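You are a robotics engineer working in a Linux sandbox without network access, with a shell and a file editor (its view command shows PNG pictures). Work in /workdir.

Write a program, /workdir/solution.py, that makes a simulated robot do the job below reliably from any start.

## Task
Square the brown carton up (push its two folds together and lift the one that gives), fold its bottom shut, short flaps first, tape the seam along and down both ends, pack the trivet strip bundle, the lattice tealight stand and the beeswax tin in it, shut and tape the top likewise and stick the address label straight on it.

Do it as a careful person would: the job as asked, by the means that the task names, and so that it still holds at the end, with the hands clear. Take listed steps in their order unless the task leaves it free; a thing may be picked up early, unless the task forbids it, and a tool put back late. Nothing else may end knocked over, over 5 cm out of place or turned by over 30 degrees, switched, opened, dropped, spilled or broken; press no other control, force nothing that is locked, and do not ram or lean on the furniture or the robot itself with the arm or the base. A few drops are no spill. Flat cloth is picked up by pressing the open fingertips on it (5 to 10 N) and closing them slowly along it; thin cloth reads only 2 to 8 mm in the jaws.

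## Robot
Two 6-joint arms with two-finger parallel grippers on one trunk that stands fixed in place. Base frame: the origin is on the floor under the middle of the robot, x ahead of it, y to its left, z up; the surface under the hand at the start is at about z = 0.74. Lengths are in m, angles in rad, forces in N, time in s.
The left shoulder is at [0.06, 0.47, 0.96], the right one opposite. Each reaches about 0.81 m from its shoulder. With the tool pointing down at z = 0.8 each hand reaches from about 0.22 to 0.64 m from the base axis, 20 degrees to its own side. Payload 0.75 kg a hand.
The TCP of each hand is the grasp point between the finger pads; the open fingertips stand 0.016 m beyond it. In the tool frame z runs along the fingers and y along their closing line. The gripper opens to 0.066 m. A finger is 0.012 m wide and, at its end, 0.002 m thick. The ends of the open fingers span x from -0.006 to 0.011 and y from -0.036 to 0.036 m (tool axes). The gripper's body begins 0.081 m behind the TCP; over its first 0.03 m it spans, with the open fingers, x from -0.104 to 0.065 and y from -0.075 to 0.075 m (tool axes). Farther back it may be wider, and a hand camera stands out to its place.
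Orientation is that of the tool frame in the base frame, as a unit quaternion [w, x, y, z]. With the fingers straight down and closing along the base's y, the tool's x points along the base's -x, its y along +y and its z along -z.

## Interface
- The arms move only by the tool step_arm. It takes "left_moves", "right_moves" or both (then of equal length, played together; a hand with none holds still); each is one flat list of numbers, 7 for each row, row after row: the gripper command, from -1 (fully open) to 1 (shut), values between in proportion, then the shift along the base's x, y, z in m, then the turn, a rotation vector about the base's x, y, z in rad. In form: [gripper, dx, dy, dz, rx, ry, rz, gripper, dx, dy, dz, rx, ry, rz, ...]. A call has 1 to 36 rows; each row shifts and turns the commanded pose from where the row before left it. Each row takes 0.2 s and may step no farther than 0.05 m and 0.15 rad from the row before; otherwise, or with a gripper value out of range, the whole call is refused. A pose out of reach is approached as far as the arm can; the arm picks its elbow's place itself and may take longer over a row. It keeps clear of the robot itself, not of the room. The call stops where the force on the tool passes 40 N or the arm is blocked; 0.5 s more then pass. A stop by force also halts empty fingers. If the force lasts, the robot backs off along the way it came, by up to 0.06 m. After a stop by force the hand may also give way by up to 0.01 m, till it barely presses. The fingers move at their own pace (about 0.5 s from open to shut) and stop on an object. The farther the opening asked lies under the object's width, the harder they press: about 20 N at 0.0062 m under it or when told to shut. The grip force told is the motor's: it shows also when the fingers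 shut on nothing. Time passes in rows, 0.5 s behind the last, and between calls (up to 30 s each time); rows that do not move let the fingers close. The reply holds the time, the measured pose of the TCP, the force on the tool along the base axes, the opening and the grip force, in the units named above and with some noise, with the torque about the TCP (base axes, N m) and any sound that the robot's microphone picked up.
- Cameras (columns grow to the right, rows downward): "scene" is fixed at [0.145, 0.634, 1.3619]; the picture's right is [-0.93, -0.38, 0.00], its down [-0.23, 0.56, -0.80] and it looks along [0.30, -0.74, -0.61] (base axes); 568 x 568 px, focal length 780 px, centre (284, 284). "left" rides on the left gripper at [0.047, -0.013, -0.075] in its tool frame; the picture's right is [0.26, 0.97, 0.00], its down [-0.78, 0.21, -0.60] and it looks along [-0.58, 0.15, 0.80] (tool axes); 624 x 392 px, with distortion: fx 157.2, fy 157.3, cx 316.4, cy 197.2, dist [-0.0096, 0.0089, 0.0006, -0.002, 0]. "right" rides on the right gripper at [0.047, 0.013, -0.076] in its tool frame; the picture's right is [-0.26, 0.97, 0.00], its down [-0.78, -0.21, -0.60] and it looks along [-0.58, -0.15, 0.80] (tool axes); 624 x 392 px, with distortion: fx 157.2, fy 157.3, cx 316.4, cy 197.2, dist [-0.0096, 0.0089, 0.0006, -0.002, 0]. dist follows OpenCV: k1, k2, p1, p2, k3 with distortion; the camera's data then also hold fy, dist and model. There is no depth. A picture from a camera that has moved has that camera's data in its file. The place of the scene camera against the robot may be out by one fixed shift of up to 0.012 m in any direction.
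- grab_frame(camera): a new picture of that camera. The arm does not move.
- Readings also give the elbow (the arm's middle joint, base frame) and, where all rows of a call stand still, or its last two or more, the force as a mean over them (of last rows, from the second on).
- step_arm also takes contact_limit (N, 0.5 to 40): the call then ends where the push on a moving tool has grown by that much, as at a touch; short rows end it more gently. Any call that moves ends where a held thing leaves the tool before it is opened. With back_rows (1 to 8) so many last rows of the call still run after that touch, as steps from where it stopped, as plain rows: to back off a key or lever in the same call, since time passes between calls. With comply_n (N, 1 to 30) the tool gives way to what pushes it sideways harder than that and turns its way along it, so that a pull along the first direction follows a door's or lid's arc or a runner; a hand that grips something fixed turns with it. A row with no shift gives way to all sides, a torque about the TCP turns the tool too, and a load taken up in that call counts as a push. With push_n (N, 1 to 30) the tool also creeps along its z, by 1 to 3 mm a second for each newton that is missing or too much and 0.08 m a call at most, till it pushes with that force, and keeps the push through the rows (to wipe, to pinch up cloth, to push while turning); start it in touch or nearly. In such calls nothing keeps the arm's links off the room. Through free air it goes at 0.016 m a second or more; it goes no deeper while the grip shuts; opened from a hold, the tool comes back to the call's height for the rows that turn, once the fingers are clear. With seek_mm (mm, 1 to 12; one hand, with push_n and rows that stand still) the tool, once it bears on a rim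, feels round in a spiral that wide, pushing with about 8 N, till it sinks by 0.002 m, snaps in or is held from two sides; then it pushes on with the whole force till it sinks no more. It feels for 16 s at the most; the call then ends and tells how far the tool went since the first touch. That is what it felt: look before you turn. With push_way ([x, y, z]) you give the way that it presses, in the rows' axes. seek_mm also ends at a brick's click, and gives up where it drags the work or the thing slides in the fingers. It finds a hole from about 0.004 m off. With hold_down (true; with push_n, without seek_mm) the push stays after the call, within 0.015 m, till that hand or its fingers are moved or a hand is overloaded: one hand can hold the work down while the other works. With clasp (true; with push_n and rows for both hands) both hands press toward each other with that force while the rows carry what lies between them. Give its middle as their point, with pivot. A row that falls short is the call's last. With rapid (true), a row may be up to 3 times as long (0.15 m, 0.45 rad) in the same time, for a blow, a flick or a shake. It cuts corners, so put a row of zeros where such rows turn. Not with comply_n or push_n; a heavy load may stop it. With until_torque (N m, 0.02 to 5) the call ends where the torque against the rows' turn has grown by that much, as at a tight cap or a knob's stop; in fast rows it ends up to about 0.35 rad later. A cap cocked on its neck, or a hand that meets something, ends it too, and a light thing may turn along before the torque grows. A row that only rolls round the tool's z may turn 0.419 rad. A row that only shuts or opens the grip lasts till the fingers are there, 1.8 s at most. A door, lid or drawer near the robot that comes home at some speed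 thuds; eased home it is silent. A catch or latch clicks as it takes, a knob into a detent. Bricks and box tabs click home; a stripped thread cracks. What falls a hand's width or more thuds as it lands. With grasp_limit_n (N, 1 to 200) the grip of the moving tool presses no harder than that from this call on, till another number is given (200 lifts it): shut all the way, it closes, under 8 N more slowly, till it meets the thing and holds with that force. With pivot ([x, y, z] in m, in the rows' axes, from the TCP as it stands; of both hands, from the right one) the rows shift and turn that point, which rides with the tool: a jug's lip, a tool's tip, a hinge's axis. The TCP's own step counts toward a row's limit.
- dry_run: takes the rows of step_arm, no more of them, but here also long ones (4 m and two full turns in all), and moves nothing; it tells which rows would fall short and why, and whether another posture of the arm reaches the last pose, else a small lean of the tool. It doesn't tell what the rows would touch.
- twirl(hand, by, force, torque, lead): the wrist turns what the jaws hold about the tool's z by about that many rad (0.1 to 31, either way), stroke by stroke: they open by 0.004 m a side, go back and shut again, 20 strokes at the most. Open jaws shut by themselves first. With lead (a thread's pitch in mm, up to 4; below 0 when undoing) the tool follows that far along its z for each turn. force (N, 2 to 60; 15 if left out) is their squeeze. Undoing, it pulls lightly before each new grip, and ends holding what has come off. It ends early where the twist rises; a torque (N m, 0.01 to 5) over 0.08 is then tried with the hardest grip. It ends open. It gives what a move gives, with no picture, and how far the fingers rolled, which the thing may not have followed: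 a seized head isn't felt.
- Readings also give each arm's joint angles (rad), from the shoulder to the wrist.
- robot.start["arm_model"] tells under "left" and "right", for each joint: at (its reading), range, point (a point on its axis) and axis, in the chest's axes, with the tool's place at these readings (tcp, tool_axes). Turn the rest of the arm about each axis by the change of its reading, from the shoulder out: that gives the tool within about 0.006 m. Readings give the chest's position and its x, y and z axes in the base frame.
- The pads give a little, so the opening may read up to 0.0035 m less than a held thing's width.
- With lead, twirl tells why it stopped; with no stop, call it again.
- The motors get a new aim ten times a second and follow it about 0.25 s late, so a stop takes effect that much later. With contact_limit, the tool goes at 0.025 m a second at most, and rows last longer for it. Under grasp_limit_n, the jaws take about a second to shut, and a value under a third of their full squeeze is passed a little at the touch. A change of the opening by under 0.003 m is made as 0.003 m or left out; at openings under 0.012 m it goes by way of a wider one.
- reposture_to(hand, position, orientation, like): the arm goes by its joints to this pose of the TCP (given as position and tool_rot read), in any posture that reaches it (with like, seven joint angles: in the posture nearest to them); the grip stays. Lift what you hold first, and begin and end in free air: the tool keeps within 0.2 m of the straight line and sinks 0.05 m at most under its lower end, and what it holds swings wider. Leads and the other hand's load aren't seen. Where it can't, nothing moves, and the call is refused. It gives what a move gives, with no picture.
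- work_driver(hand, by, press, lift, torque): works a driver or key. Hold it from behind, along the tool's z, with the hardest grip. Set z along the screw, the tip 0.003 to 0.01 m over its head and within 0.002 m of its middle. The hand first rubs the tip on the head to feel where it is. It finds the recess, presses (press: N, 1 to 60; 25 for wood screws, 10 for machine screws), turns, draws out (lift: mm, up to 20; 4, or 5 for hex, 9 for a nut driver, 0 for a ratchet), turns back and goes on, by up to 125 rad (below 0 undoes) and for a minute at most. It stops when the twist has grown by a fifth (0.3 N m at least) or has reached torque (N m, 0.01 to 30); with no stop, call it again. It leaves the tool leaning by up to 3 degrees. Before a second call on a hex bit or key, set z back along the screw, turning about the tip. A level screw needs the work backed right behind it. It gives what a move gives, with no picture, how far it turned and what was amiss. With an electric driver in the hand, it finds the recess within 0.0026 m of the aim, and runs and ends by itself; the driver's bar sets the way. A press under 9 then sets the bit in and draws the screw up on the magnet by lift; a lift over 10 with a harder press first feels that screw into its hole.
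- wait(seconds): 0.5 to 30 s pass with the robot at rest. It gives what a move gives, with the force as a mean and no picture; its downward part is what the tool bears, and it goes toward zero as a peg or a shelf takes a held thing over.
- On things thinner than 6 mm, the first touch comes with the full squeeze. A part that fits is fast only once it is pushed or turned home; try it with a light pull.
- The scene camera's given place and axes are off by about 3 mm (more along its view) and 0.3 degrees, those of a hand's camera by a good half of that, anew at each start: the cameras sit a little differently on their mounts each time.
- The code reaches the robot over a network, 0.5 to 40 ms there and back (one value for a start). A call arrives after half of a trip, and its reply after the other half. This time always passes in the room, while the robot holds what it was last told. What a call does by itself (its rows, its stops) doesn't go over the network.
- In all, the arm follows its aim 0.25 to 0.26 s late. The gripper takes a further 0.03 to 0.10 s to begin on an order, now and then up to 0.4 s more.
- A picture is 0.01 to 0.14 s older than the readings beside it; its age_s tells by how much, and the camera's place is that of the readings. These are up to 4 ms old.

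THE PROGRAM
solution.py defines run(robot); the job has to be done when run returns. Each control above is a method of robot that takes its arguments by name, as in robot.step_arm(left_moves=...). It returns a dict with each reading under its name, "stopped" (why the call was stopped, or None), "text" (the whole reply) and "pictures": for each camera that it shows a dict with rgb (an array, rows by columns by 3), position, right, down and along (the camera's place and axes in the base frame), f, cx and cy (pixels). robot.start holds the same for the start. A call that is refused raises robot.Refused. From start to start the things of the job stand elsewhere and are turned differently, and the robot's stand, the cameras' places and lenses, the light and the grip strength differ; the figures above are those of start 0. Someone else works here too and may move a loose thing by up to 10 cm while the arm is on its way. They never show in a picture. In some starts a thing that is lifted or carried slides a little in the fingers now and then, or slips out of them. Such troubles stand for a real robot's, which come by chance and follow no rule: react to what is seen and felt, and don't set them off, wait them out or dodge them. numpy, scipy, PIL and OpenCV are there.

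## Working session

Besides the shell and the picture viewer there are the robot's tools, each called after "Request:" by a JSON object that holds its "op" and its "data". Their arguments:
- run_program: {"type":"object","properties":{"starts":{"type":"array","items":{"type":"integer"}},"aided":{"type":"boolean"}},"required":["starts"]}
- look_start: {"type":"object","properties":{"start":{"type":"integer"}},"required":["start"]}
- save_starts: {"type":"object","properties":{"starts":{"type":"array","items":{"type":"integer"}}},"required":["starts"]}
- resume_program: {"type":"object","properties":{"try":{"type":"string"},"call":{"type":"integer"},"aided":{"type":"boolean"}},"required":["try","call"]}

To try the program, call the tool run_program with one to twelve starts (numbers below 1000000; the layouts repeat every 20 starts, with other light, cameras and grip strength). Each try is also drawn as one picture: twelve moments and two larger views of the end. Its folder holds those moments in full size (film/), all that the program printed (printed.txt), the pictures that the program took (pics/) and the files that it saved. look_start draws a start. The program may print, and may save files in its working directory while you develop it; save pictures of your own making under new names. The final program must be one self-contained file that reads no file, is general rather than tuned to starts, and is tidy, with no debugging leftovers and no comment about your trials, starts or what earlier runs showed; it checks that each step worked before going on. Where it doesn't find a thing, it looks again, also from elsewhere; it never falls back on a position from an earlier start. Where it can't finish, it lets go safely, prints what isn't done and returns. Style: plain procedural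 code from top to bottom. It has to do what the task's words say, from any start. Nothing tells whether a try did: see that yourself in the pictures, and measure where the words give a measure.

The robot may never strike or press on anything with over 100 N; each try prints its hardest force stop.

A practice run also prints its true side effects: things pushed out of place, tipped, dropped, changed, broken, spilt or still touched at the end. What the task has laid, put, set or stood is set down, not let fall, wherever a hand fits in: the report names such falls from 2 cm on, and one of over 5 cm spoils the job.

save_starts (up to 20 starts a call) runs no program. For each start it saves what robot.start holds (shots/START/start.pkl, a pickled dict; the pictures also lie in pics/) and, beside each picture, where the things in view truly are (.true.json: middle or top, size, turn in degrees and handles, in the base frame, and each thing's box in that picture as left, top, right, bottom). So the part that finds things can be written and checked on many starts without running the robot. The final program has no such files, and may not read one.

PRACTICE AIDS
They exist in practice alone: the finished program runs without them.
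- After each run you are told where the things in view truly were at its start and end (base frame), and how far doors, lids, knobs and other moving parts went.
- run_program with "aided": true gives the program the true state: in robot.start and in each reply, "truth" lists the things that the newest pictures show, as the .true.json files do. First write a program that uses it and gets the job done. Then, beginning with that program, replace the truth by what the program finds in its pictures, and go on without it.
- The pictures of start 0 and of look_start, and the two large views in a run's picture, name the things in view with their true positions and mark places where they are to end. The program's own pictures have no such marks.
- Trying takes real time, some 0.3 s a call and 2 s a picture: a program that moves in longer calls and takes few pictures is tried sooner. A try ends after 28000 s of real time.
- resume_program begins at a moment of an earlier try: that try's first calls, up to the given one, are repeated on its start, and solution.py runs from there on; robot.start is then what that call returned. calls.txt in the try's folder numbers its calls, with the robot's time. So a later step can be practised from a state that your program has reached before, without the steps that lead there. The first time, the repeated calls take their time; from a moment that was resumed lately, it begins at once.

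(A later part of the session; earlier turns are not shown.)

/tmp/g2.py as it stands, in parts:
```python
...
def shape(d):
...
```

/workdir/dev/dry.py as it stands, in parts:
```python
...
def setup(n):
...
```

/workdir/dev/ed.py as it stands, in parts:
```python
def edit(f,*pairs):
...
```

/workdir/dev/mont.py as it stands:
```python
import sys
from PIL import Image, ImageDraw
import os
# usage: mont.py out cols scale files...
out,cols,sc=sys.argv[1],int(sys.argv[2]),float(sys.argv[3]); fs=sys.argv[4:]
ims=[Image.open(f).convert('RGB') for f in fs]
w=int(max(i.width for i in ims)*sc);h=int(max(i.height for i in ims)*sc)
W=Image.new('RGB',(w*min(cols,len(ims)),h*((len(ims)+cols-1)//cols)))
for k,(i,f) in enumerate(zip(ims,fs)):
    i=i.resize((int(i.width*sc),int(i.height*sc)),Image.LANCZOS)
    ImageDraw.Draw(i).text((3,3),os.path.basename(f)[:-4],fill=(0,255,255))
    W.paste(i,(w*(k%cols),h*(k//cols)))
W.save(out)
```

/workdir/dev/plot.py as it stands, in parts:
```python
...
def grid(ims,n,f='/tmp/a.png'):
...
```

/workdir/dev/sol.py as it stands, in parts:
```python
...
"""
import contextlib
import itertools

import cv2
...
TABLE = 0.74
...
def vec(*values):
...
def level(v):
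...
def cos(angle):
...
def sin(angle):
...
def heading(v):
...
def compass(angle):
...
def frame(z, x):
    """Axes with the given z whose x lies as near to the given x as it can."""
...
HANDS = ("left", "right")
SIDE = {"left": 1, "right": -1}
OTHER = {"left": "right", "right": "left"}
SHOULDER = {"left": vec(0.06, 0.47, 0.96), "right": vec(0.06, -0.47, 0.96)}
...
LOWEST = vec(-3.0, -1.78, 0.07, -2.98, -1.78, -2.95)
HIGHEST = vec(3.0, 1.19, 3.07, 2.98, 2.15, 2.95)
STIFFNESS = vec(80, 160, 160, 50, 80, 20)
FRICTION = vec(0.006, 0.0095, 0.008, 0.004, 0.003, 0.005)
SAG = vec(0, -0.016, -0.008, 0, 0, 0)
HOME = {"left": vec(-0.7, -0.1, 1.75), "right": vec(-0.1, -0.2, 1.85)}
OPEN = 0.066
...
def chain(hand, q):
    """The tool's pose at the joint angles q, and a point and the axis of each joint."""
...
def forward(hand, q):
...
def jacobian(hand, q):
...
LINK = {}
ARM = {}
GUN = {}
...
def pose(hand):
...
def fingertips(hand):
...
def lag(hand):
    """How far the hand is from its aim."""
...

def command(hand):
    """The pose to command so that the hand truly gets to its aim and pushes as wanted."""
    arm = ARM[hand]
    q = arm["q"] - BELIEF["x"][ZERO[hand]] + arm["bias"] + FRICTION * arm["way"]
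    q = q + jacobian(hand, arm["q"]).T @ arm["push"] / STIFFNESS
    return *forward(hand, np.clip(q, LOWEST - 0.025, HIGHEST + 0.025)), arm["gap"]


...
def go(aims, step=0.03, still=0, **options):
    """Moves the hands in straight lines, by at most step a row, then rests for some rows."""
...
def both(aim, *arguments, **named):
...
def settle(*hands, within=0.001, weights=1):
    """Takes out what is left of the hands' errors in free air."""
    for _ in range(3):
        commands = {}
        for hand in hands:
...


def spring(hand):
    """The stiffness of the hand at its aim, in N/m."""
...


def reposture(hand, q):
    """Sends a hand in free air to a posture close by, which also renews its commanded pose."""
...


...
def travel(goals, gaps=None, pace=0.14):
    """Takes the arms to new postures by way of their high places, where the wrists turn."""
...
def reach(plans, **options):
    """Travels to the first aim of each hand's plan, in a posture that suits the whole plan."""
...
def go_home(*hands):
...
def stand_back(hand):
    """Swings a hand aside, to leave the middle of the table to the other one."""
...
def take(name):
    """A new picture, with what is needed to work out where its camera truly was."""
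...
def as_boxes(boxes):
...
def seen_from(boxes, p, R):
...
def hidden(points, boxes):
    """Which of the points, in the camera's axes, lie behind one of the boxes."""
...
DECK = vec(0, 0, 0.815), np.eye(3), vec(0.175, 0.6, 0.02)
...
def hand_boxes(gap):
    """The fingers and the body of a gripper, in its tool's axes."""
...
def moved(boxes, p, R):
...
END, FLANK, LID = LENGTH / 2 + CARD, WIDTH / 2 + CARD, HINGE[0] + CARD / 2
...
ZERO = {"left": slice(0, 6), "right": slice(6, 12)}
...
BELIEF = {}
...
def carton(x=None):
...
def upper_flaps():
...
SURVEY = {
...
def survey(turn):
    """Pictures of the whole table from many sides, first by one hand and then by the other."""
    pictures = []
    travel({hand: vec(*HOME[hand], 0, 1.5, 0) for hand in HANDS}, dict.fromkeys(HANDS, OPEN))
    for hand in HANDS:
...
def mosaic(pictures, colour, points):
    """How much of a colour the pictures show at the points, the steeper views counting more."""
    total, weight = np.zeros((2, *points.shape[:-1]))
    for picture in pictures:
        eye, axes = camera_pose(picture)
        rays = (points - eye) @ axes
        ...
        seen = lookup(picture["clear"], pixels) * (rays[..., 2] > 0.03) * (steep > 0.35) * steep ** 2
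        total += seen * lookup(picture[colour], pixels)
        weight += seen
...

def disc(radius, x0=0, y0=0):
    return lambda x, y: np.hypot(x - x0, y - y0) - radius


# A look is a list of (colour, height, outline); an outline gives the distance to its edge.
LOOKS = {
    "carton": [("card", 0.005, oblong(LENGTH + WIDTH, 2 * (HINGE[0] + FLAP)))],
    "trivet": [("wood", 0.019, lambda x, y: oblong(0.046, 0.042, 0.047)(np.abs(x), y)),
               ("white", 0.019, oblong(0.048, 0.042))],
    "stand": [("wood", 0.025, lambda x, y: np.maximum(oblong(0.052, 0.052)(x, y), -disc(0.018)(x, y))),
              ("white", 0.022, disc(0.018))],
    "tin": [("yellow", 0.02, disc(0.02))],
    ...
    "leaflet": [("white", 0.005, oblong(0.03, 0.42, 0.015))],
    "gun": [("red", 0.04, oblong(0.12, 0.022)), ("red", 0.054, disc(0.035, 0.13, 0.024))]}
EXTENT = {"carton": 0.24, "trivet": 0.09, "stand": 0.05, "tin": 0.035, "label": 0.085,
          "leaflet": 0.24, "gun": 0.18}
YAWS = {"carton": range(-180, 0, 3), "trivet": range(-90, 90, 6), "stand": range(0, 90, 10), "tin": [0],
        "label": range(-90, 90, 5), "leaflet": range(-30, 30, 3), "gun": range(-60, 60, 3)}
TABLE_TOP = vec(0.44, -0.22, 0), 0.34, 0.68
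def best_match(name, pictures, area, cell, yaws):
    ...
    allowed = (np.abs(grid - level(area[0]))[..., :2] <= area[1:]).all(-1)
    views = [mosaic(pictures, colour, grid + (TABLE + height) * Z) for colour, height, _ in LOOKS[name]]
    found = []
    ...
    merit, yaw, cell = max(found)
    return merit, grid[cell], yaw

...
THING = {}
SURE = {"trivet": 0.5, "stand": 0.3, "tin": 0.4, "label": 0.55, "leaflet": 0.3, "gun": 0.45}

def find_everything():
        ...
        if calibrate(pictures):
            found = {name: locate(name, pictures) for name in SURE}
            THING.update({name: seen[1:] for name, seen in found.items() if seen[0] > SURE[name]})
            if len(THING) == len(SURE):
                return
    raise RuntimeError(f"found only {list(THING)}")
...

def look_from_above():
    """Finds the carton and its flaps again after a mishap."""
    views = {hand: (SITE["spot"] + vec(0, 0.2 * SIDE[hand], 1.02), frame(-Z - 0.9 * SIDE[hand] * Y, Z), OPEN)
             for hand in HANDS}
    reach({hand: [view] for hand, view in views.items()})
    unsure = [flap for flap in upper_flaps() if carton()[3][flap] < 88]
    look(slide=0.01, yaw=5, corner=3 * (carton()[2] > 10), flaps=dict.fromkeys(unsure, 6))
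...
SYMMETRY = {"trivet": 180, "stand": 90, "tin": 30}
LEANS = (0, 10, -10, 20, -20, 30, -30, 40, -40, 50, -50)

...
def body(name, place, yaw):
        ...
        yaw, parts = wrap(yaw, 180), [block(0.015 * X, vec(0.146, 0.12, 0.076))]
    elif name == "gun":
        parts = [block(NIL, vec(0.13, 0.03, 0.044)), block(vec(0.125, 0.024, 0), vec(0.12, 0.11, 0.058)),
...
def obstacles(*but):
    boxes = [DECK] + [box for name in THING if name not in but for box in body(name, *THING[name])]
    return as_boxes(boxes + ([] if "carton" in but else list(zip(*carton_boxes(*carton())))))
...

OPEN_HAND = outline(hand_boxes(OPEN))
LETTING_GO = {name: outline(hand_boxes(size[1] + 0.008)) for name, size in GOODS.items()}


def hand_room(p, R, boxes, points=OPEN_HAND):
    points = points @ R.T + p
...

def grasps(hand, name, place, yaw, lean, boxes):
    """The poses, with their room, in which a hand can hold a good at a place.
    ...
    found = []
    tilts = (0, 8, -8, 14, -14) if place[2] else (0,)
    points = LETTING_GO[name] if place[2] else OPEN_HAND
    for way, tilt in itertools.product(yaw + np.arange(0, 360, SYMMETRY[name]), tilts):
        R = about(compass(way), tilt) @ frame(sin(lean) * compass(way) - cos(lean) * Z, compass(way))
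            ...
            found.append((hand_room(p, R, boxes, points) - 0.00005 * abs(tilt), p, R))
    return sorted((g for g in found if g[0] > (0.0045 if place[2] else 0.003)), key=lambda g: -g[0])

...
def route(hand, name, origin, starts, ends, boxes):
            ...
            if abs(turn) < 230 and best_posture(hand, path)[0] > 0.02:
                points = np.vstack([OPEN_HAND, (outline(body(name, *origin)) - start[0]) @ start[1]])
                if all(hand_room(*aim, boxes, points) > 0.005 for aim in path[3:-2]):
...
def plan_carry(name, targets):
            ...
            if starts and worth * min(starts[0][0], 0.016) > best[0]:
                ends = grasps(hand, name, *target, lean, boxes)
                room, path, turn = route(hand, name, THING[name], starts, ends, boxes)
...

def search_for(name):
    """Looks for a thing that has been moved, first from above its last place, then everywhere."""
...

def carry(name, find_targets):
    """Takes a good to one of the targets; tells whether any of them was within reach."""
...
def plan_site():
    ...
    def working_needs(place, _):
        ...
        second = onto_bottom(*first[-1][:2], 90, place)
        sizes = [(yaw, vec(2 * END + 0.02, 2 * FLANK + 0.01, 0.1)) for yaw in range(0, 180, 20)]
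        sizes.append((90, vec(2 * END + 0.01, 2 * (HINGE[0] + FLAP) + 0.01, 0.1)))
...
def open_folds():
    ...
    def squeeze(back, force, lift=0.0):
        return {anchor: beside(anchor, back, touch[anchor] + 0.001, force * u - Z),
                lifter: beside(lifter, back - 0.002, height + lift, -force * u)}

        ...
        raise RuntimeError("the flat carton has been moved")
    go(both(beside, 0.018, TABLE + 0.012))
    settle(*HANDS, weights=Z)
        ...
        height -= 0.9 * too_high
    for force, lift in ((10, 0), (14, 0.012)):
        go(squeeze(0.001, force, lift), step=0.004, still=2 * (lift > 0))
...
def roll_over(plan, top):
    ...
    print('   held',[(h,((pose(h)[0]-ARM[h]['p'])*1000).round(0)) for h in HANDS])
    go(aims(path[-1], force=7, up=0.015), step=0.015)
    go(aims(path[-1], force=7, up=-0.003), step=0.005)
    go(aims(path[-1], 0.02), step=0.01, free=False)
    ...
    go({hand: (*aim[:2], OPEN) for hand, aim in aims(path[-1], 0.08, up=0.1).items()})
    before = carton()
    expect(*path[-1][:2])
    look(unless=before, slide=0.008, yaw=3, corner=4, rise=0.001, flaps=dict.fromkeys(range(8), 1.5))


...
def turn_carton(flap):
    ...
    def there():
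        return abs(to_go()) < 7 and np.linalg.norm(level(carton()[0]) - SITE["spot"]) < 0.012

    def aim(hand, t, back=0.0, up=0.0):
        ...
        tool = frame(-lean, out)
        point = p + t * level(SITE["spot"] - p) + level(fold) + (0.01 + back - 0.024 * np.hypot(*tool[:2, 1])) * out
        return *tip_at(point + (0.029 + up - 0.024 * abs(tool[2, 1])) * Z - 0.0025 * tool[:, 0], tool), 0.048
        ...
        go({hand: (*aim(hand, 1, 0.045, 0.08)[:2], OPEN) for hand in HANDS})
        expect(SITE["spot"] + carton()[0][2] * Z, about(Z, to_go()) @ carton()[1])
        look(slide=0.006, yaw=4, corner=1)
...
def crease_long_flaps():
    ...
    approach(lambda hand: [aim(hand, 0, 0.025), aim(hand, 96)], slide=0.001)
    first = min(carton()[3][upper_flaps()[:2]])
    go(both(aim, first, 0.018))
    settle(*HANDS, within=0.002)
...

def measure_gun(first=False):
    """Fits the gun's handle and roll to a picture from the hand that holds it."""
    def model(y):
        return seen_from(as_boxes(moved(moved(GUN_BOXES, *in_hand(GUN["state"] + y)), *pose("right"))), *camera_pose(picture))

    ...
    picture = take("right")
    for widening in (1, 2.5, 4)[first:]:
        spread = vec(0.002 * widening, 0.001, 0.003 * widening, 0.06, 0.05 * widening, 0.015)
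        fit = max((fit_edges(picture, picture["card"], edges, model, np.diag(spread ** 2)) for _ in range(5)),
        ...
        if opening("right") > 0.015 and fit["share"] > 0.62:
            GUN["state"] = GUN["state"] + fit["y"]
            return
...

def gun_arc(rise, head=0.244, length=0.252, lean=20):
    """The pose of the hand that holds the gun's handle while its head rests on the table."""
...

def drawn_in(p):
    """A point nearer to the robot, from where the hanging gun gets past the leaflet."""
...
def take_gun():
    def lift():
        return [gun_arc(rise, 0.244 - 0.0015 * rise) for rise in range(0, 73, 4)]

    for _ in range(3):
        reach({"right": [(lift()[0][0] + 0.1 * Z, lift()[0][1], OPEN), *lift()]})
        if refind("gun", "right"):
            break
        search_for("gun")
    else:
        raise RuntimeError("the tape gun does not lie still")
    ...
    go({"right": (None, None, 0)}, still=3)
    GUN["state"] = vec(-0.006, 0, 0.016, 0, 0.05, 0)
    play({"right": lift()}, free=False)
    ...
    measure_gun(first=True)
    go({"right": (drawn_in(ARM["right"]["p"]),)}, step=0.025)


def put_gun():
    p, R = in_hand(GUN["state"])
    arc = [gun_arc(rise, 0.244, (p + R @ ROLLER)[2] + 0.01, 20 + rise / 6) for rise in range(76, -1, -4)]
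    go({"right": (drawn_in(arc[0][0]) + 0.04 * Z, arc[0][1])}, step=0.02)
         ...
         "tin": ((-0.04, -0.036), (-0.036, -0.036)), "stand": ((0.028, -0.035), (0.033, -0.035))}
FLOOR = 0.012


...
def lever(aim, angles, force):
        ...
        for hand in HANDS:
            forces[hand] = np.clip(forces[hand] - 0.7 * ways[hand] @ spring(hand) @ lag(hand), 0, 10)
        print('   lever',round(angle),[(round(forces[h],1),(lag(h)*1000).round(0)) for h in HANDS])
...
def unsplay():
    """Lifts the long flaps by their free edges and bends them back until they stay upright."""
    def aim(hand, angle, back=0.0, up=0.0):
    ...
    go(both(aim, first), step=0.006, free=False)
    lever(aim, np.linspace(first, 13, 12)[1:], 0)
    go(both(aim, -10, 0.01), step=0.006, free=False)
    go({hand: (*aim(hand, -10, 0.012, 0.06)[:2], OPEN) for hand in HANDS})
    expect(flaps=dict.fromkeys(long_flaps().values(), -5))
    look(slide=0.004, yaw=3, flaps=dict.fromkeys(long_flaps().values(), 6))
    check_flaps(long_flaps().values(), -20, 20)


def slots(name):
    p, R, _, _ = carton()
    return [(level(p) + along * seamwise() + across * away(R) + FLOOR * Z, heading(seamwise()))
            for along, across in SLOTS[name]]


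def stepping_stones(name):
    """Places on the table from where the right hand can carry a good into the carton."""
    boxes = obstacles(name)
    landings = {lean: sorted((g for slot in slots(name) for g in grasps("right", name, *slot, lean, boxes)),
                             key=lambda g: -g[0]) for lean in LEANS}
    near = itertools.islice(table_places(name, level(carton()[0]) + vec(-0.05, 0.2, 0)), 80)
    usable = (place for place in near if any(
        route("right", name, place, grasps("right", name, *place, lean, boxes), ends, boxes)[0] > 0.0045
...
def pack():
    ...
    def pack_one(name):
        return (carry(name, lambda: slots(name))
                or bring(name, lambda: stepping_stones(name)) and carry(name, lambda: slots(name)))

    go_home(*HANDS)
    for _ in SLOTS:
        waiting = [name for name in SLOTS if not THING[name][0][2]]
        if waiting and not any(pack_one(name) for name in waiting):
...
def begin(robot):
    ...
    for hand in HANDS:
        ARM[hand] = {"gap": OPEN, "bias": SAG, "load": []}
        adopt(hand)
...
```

```bash
cd /workdir; cat > /tmp/c.py <<'E'
import sys; sys.path.insert(0,'/workdir/dev')
from sreg import *
Zs=[]
for c in CASES:
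    if c[0]==65 or c[0] in(85,86) and c[1] not in('41','42','53'): continue
    S=states(*c); x=S[max(S)]['BELIEF']['x']; Zs.append(x[:12]); 
Zs=np.array(Zs); print((Zs[:,[0,6]].T*1000).round()); print(Zs.std(0).round(3))
restore(None,87,640,'43')
S=states(87,'43')
for n in range(600,650):
    restore(None,87,n,'43'); print(n,end=' ') if 0 else 0
import dall
from dry import *
r=setup(5); SITE['spot']=USUAL_SPOT; expect(USUAL_SPOT+ON_BOTTOM*Z,np.eye(3),90,{0:50,2:50,1:88,3:88,4:90,5:90,6:90,7:90})
_p=sol.play
def play(paths,**k):
    if len(paths.get('left',[]))>20:
        for a in paths['left'][:12:2]:
            p,R=a[:2]; print(p.round(3),[round(1000*clearance(outline([b])@R.T+p,as_boxes([DECK]))) for b in hand_boxes(0.048)],[round(1000*clearance(outline([b])@R.T+p-0.028*X,as_boxes([DECK]))) for b in hand_boxes(0.048)])
    return _p(paths,**k)
sol.play=play; sol.turn_carton(upper_flap(-X))
E
python3 /tmp/c.py
```

```text
[[  9.  29.   4.  -7.   6. -10.  -7. -12. -24.  14.   5. -24.  30.  -6.  -2.   5. -18.  16.]
 [-12.   4.   8. -17.  16.   2.  33.  15. -20. -16.   8. -20.   5. -19.  18.  23.  49.  44.]]
[0.015 0.005 0.006 0.031 0.023 0.042 0.021 0.005 0.007 0.052 0.025 0.055]
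[ 0.216 -0.098  0.832] [48, 36, 28, 31, 11, 1, 12, 28, 44, 11, 73, 55] [20, 8, 8, 19, -13, -5, 12, 28, 38, 11, 70, 55]
[ 0.225 -0.096  0.833] [59, 47, 40, 40, 19, 6, 11, 28, 46, 14, 76, 58] [31, 19, 15, 23, -5, -5, 11, 28, 43, 13, 72, 57]
[ 0.235 -0.084  0.834] [72, 63, 56, 56, 28, 15, 15, 28, 48, 18, 78, 62] [44, 35, 30, 36, 0, -4, 10, 27, 47, 17, 77, 61]
[ 0.247 -0.074  0.834] [87, 79, 73, 73, 39, 25, 18, 26, 44, 16, 76, 60] [59, 52, 47, 49, 11, 0, 7, 24, 44, 16, 75, 60]
[ 0.26  -0.065  0.832] [102, 97, 92, 91, 52, 39, 31, 30, 37, 24, 76, 57] [74, 69, 65, 65, 24, 11, 7, 19, 37, 12, 71, 56]
[ 0.274 -0.058  0.83 ] [118, 114, 111, 110, 67, 55, 47, 42, 32, 46, 80, 63] [90, 87, 84, 84, 39, 27, 21, 20, 30, 21, 69, 53]
```

```bash
cd /workdir; python3 - <<'E'
import sys; sys.path.insert(0,'/workdir/dev')
from w import *
S=states(79,'35')
for ns in (range(452,462),range(518,528)):
    for n in ns:
        r=S[n]['reading']; print(n,r['time_s'],r['left_finger_gap'],r['left_grip_force'],np.round(r['left_position'],3),r.get('heard'),bool(r.get('stopped')), S[n]['T'].get('beeswax tin',{}).get('centre'),S[n]['T'].get('lattice tealight stand',{}).get('centre'))
    print()
E
python3 dev/mont.py /tmp/m.png 2 1 $(ls runs/087_start46/pics/*_right.png | tail -4) 2>&1 | tail -1
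```

```text
452 817.5 0.0658 0.0 [0.602 0.095 0.821] None False [0.599, 0.096, 0.75] [0.377, 0.127, 0.76]
453 817.5 0.0658 0.0 [0.602 0.095 0.821] None False [0.599, 0.096, 0.75] [0.377, 0.127, 0.76]
454 818.3 0.0658 0.0 [0.605 0.105 0.816] None False [0.599, 0.096, 0.75] [0.377, 0.127, 0.76]
455 819.0 0.0658 0.1 [0.605 0.096 0.834] None False [0.599, 0.096, 0.75] [0.377, 0.127, 0.76]
456 819.9 0.0658 0.1 [0.609 0.1   0.836] None False [0.599, 0.096, 0.75] [0.377, 0.127, 0.76]
457 820.7 0.0658 0.0 [0.606 0.098 0.832] None False [0.599, 0.096, 0.75] [0.377, 0.127, 0.76]
458 822.2 0.0658 0.0 [0.607 0.098 0.768] None False [0.599, 0.096, 0.75] [0.377, 0.127, 0.76]
459 823.6 0.0486 11.4 [0.606 0.098 0.76 ] None False [0.599, 0.096, 0.75] [0.377, 0.127, 0.76]
460 826.0 0.038 0.0 [0.602 0.098 0.823] None True [0.599, 0.096, 0.75] [0.377, 0.127, 0.76]
461 826.9 0.0598 0.0 [0.607 0.094 0.836] None False [0.599, 0.096, 0.75] [0.377, 0.127, 0.76]

518 940.2 0.0658 0.0 [0.38  0.123 0.984] None False [0.297, -0.134, 0.957] [0.377, 0.127, 0.76]
519 941.7 0.0658 0.1 [0.375 0.132 0.853] None False [0.297, -0.134, 0.957] [0.377, 0.127, 0.76]
520 941.7 0.0658 0.1 [0.375 0.132 0.853] None False [0.292, -0.128, 0.757] [0.377, 0.127, 0.76]
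521 942.6 0.0658 0.0 [0.377 0.131 0.849] None False [0.292, -0.128, 0.757] [0.377, 0.127, 0.76]
522 943.3 0.0658 0.0 [0.386 0.136 0.845] None False [0.292, -0.128, 0.757] [0.377, 0.127, 0.76]
523 944.0 0.0658 0.1 [0.38  0.133 0.845] None False [0.292, -0.128, 0.757] [0.377, 0.127, 0.76]
524 945.5 0.0658 0.1 [0.378 0.133 0.777] None False [0.292, -0.128, 0.757] [0.377, 0.127, 0.76]
525 947.0 0.0515 12.8 [0.376 0.134 0.776] None False [0.292, -0.128, 0.757] [0.377, 0.127, 0.76]
526 949.2 0.0398 0.1 [0.379 0.13  0.844] None True [0.292, -0.128, 0.757] [0.377, 0.127, 0.76]
527 950.1 0.0616 0.0 [0.378 0.128 0.842] None False [0.292, -0.128, 0.757] [0.377, 0.127, 0.76]
```

View /tmp/m.png

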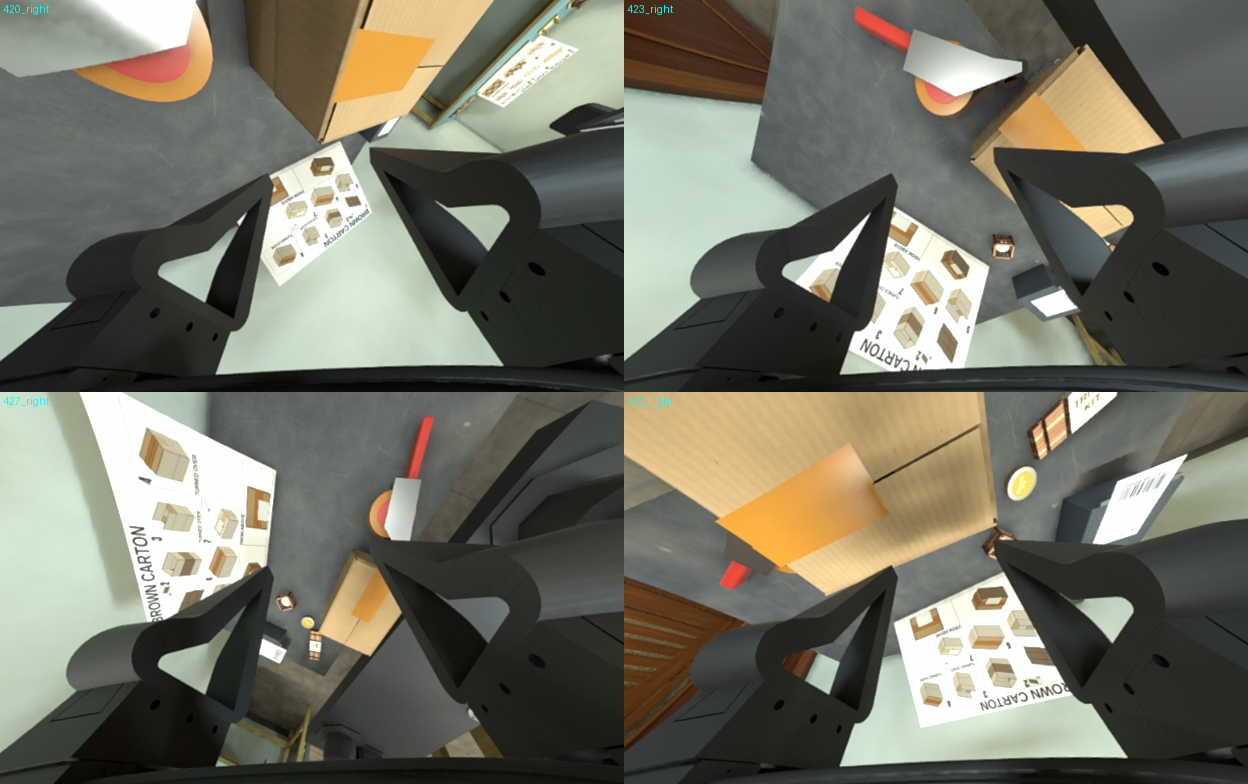

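```bash
cd /workdir; cat dev/ed.py
cat > /tmp/e.py <<'E'
import sys; sys.path.insert(0,'/workdir/dev')
from ed import edit
edit('a_geometry',("import contextlib\n","import contextlib\nimport functools\n"))
edit('b_arm',
("FRICTION = vec(0.006, 0.0095, 0.008, 0.004, 0.003, 0.005)\nSAG = vec(0, -0.016, -0.008, 0, 0, 0)","FRICTION = vec(0.004, 0.0115, 0.009, 0.003, 0.002, 0.005)\nSAG = vec(0, -0.0175, -0.009, 0, 0, 0)"),
('''def command(hand):
    """The pose to command so that the hand truly gets to its aim and pushes as wanted."""
    arm = ARM[hand]
    q = arm["q"] - BELIEF["x"][ZERO[hand]] + arm["bias"] + FRICTION * arm["way"]
    q = q + jacobian(hand, arm["q"]).T @ arm["push"] / STIFFNESS
    return *forward(hand, np.clip(q, LOWEST - 0.025, HIGHEST + 0.025)), arm["gap"]
''','''def off_deck(p, R, gap):
    """A pose, shifted ahead if the robot would refuse it for meeting its own deck."""
    points = hand_points(gap) @ R.T + p - DECK[0] - DECK[2] - 0.002
    return p - points[points[:, 2] < 0, 0].min(initial=0) * X, R, gap


def command(hand):
    """The pose to command so that the hand truly gets to its aim and pushes as wanted."""
    arm = ARM[hand]
    stretch = np.linalg.norm(level(chain(hand, arm["q"])[2][2:].mean(0) - SHOULDER[hand]))
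    lost = (SAG + FRICTION * arm["way"]) * vec(1, stretch / 0.36, 1, 1, 1, 1)
    bent = jacobian(hand, arm["q"]).T @ arm["push"] / STIFFNESS
    q = arm["q"] - BELIEF["x"][ZERO[hand]] + arm["bias"] + lost + bent
    return off_deck(*forward(hand, np.clip(q, LOWEST - 0.025, HIGHEST + 0.025)), arm["gap"])
'''))
edit('z_run',('"bias": SAG,','"bias": np.zeros(6),'),
('''            look_from_above()
''','''            look_from_above()
        strayed = np.linalg.norm(level(carton()[0]) - SITE["spot"]) > 0.025
        if strayed and upper_flaps() and carton()[3].min() > -30:
            with contextlib.suppress(RuntimeError):
                turn_carton(upper_flap(Y))
'''))
edit('d_find',
('''    total, weight = np.zeros((2, *points.shape[:-1]))
''','''    total, weight = np.zeros((2, *points.shape[:-1]))
    walls = carton_boxes(*carton())
'''),
('''        total += seen *''','''        if upper_flaps():
            seen[seen > 0] *= ~hidden(rays[seen > 0], seen_from(walls, eye, axes))
        total += seen *'''),
('''def disc(radius, x0=0, y0=0):
    return lambda x, y: np.hypot(x - x0, y - y0) - radius
''','''def disc(radius, x0=0, y0=0):
    return lambda x, y: np.hypot(x - x0, y - y0) - radius


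def without(shape, cut):
    return lambda x, y: np.maximum(shape(x, y), -cut(x, y))
'''),
('''    "stand": [("wood", 0.025, lambda x, y: np.maximum(oblong(0.052, 0.052)(x, y), -disc(0.018)(x, y))),
              ("white", 0.022, disc(0.018))],''','''    "stand": [("wood", height, without(oblong(0.052, 0.052), oblong(0.04, 0.04))) for height in (0.004, 0.038)]
    + [("white", 0.022, disc(0.018))],'''),
('''disc(0.035, 0.13, 0.024))]}''','''disc(0.035, 0.13, 0.024))],
    "upturned gun": [("red", 0.033, oblong(0.12, 0.022)),
                     ("card", 0.04, without(disc(0.055, 0.13, -0.024), oblong(0.2, 0.08, 0.13)))]}'''),
('"gun": 0.18}','"gun": 0.2, "upturned gun": 0.2}'),
('"gun": range(-60, 60, 3)}','\n        "gun": range(-180, 180, 4), "upturned gun": range(-180, 180, 4)}'),
('grid + (TABLE + height) * Z) for colour','grid + (TABLE + area[0][2] + height) * Z) for colour'),
('return merit, grid[cell], yaw','return merit, grid[cell] + area[0] * Z, yaw'),
('SURE = {"trivet": 0.5, "stand": 0.3, "tin": 0.4, "label": 0.55, "leaflet": 0.3, "gun": 0.45}',
 'SURE = {"trivet": 0.5, "stand": 0.24, "tin": 0.4, "label": 0.55, "leaflet": 0.3, "gun": 0.45, "upturned gun": 0.45}'),
('''    pictures = []
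    for turn in (0, 0.15):''','''    pictures, wanted = [], (*GOODS, "label", "leaflet", "gun")
    for turn in (0, 0.15):'''),
('for name in SURE}','for name in wanted}'),
('''            if len(THING) == len(SURE):
''','''            if len(THING) == len(wanted):
                SITE["gun"] = THING["gun"]
'''))
edit('e_carry',
('elif name == "gun":','elif "gun" in name:'),
('''    boxes = [DECK] + [box for''','''    askew = max(0, *(0.55 * SIDE[hand] * BELIEF["x"][ZERO[hand]][0] for hand in HANDS))
    boxes = moved([DECK], askew * X, np.eye(3)) + [box for'''),
('''OPEN_HAND = outline(hand_boxes(OPEN))
LETTING_GO = {name: outline(hand_boxes(size[1] + 0.008)) for name, size in GOODS.items()}


def hand_room(p, R, boxes, points=OPEN_HAND):''','''@functools.lru_cache(None)
def hand_points(gap):
    return outline(hand_boxes(gap))


def hand_room(p, R, boxes, points=hand_points(OPEN)):'''),
('def grasps(hand, name, place, yaw, lean, boxes):','def grasps(hand, name, place, yaw, lean, boxes, letting_go=False):'),
('''    tilts = (0, 8, -8, 14, -14) if place[2] else (0,)
    points = LETTING_GO[name] if place[2] else OPEN_HAND
''','''    tight = letting_go and place[2] > 0
    tilts = (0, 8, -8, 14, -14) if tight else (0,)
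    points = hand_points(GOODS[name][1] + 0.008 if tight else OPEN)
'''),
('(0.0045 if place[2] else 0.003)','(0.0045 if tight else 0.003)'),
('np.vstack([OPEN_HAND,','np.vstack([hand_points(OPEN),'),
('ends = grasps(hand, name, *target, lean, boxes)','ends = grasps(hand, name, *target, lean, boxes, letting_go=True)'),
(('def search_for(name):','def carry(name, find_targets):'),'''def in_carton(place):
    p, R, _, _ = carton()
    return R[2, 2] > 0.8 and (np.abs(level(place - p) @ R)[:2] < (END, FLANK)).all()


def search_for(*names):
    """Looks for a thing that has been moved, by any of its looks, from ever more sides; gives the one that fits."""
    pictures, last = [], level(THING[names[0]][0])
    for hand, q in sorted(((hand, vec(*q)) for hand in HANDS for q in SURVEY[hand]),
                          key=lambda view: np.linalg.norm(level(forward(*view)[0]) - last)):
        stand_back(OTHER[hand])
        travel({hand: q}, {hand: OPEN})
        pictures.append(take(hand))
        go_home(hand)
        if len(pictures) > 2:
            area = (last, 0.16, 0.16) if len(pictures) < 6 else TABLE_TOP
            (merit, place, yaw), name = max(((locate(name, pictures, area), name) for name in names),
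                                            key=lambda found: found[0][0])
            if merit > SURE[name]:
                THING[name] = place + FLOOR * in_carton(place) * Z, yaw
                return name
    raise RuntimeError(f"the {names[0]} is lost")


'''),
('LEANS = (0,','FLOOR = 0.012\nLEANS = (0,'))
edit('i_pack',('FLOOR = 0.012\n',''),
('''forces[hand] = np.clip(forces[hand] - 0.7 * ways[hand] @ spring(hand) @ lag(hand), 0, 10)''',
 '''forces[hand] = np.clip(forces[hand] - ways[hand] @ lag(hand) / softness(hand, ways[hand]), 0, 10)'''),
('''    first = min(carton()[3][upper_flaps()[:2]])
    approach(lambda hand: [aim(hand, first, 0.012, 0.04)''','''    if carton()[3][upper_flaps()[:2]].max() > -1:
        splay()
    first = min(carton()[3][upper_flaps()[:2]])
    approach(lambda hand: [aim(hand, first, 0.012, 0.04)'''),
('np.linspace(first, 13, 12)','np.linspace(first, 9, 12)'),
('bends them back until they stay upright."""','bends them back until they lean out only a little."""'),
('long_flaps().values(), -5))','long_flaps().values(), -10))'),
('check_flaps(long_flaps().values(), -20, 20)','check_flaps(long_flaps().values(), -25, -1)'),
(('def slots(name):','def stepping_stones'),'''def slots(name):
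    """The free ones of a good's usual places in the carton, or else any that are free."""
    def free(offsets):
        places = [(level(p) + along * seamwise() + across * away(R) + FLOOR * Z, heading(seamwise()))
                  for along, across in offsets]
        return [place for place in places if clearance(outline(body(name, *place)), boxes) > 0.003]

    (p, R, _, _), boxes = carton(), obstacles(name)
    anywhere = itertools.product(np.linspace(-0.06, 0.06, 7), (-0.036, -0.018, 0, 0.018, 0.036))
    return free(SLOTS[name]) or free(sorted(anywhere, key=lambda offset: np.hypot(*vec(*offset) - SLOTS[name][0])))


'''),
('for g in grasps("right", name, *slot, lean, boxes)),','for g in grasps("right", name, *slot, lean, boxes, True)),'),
('''        return (carry(name, lambda: slots(name))
                or bring(name, lambda: stepping_stones(name)) and carry(name, lambda: slots(name)))
''','''        if not carry(name, lambda: slots(name)) and not in_carton(THING[name][0]):
            if bring(name, lambda: stepping_stones(name)):
                carry(name, lambda: slots(name))
        return in_carton(THING[name][0])
'''),
('if not THING[name][0][2]]','if not in_carton(THING[name][0])]'))
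edit('b_arm',(('def spring(hand):','def reposture'),'''def softness(hand, way):
    """How far the hand gives along a way, in m/N."""
    return np.sum((way @ jacobian(hand, ARM[hand]["q"])) ** 2 / STIFFNESS)


'''))
edit('g_flaps',
('''        return abs(to_go()) < 7 and np.linalg.norm(level(carton()[0]) - SITE["spot"]) < 0.012''','''        return abs(to_go()) < 7 and np.linalg.norm(level(carton()[0]) - goal) < 0.012'''),
('t * level(SITE["spot"] - p)','t * level(goal - p)'),
('''    for _ in range(3):
        if there():''','''    goal = SITE["spot"] + 0.015 * X * (flap % 2 == 0)
    for _ in range(3):
        if there():'''),
('expect(SITE["spot"] + carton()[0][2] * Z','expect(goal + carton()[0][2] * Z'))
edit('f_carton',
('''        return {anchor: beside(anchor, back, touch[anchor] + 0.001, force * u - Z),
                lifter: beside(lifter, back - 0.002, height + lift, -force * u)}''','''        return {anchor: beside(anchor, back, height[anchor], force * u - 1.5 * Z),
                lifter: beside(lifter, back - 0.002, height[lifter] + lift, -force * u)}'''),
(('    go(both(beside, 0.018, TABLE + 0.012))','    for force, lift in ((10, 0)'),'''    for up in (0.034, 0.022, 0.011):
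        go(both(beside, 0.018, TABLE + up))
    go(both(beside, 0.015, TABLE - 0.003, -2.5 * Z), step=0.005, free=False)
    touch = {hand: fingertips(hand)[2] for hand in HANDS}
    height = {anchor: touch[anchor] + 0.001, lifter: touch[lifter] + 0.006}
    for _ in range(7):
        go(both(beside, 0.016, TABLE + 0.02), step=0.01, free=False)
        go(squeeze(0.016, 0), step=0.005, free=False)
        go(squeeze(0.001, 2), step=0.004, free=False)
        too_high = {anchor: max(fingertips(anchor)[2] - touch[anchor] - 0.001, 0),
                    lifter: fingertips(lifter)[2] - touch[lifter] - 0.006}
        print('   height',[(h,((fingertips(h)[2]-touch[h])*1000).round(1),round(touch[h],4),LINK['reading'][h+'_force'][2]) for h in HANDS])
        if max(map(abs, too_high.values())) < 0.0009:
            break
        height = {hand: height[hand] - 0.8 * too_high[hand] for hand in HANDS}
'''),
('''    go(aims(path[-1], force=7, up=0.015), step=0.015)
''','''    before = carton()
    expect(*path[-1][:2])
    go(aims(path[-1], force=7, up=0.015), step=0.015)
'''),
('''    before = carton()
    expect(*path[-1][:2])
    look(unless=before''','''    look(unless=before'''),
('''        sizes = [(yaw, vec(2 * END + 0.02,''','''        sizes = [(yaw, vec(2 * END + 0.03,'''))
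edit('h_tape',
('''def measure_gun(first=False):''','''def measure_gun(first=False):'''),
('''GUN["state"] + y)), *pose("right")))''','''guess + y)), *pose("right")))'''),
('''    for widening in (1, 2.5, 4)[first:]:
''','''    for widening, swung in ((1, 0), (2.5, 0), (2.5, -0.18), (2.5, 0.18), (4, 0))[first:]:
        guess = GUN["state"] + vec(0, 0, 0, 0, swung, 0)
'''),
('''GUN["state"] = GUN["state"] + fit["y"]''','''GUN["state"] = guess + fit["y"]'''),
(('def gun_arc(','def drawn_in'),'''def gun_arc(name, rise, head=0.244, length=0.252, lean=20):
    """The pose of the hand that holds the gun's handle while its head rests on the table."""
    place, way, upturned = THING[name][0], compass(THING[name][1]), name != "gun"
    height = TABLE + 0.015 + (0.007 if upturned else 0.014) * cos(rise) + length * sin(rise)
    p = place + (head - length * cos(rise)) * way + height * Z
    lean = min(lean, 400 * (p[0] - 0.24))
    return p, frame(sin(lean) * way - cos(lean) * Z, way if upturned else -way)


'''),
('''        return [gun_arc(rise, 0.244 - 0.0015 * rise) for rise in range(0, 73, 4)]

    for _ in range(3):
        reach({"right": [(lift()[0][0] + 0.1 * Z, lift()[0][1], OPEN), *lift()]})
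        if refind("gun", "right"):
            break
        search_for("gun")
''','''        return [gun_arc(name, rise, 0.244 - 0.0015 * rise) for rise in range(0, 73, 4)]

    name = "gun"
    for _ in range(3):
        reach({"right": [(lift()[0][0] + 0.1 * Z, lift()[0][1], OPEN), *lift()]})
        if refind(name, "right"):
            break
        name = search_for("gun", "upturned gun")
'''),
('''vec(-0.006, 0, 0.016, 0, 0.05, 0)''','''vec(-0.006, 0, 0.016, 0, -0.05, 0)'''),
('''    go({"right": (drawn_in(ARM["right"]["p"]),)}, step=0.025)
''','''    go({"right": (drawn_in(ARM["right"]["p"]),)}, step=0.025)
    del THING[name]
    THING["gun"] = SITE["gun"]
'''),
('arc = [gun_arc(rise, 0.244,','arc = [gun_arc("gun", rise, 0.244,'))
E
python3 /tmp/e.py && dev/build && grep -n "OPEN_HAND\|LETTING_GO\|spring(" dev/src/*.py dev/*.py | grep -v "^dev/sol.py\|lib[012]" | cut -c1-120
```

```text
def edit(f,*pairs):
    p='/workdir/dev/src/'+f; s=open(p).read()
    for a,b in pairs:
        if isinstance(a,tuple): i=s.index(a[0]); j=s.index(a[1],i) if a[1] else len(s); s=s[:i]+b+s[j:]
        else: assert s.count(a)==1,(f,a,s.count(a)); s=s.replace(a,b)
    open(p,'w').write(s)Traceback (most recent call last):
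  File "/tmp/e.py", line 3, in <module>
    edit('a_geometry',("import contextlib\n","import contextlib\nimport functools\n"))
    ~~~~^^^^^^^^^^^^^^^^^^^^^^^^^^^^^^^^^^^^^^^^^^^^^^^^^^^^^^^^^^^^^^^^^^^^^^^^^^^^^^
  File "/workdir/dev/ed.py", line 2, in edit
    p='/workdir/dev/src/'+f; s=open(p).read()
                               ~~~~^^^
FileNotFoundError: [Errno 2] No such file or directory: '/workdir/dev/src/a_geometry'
```

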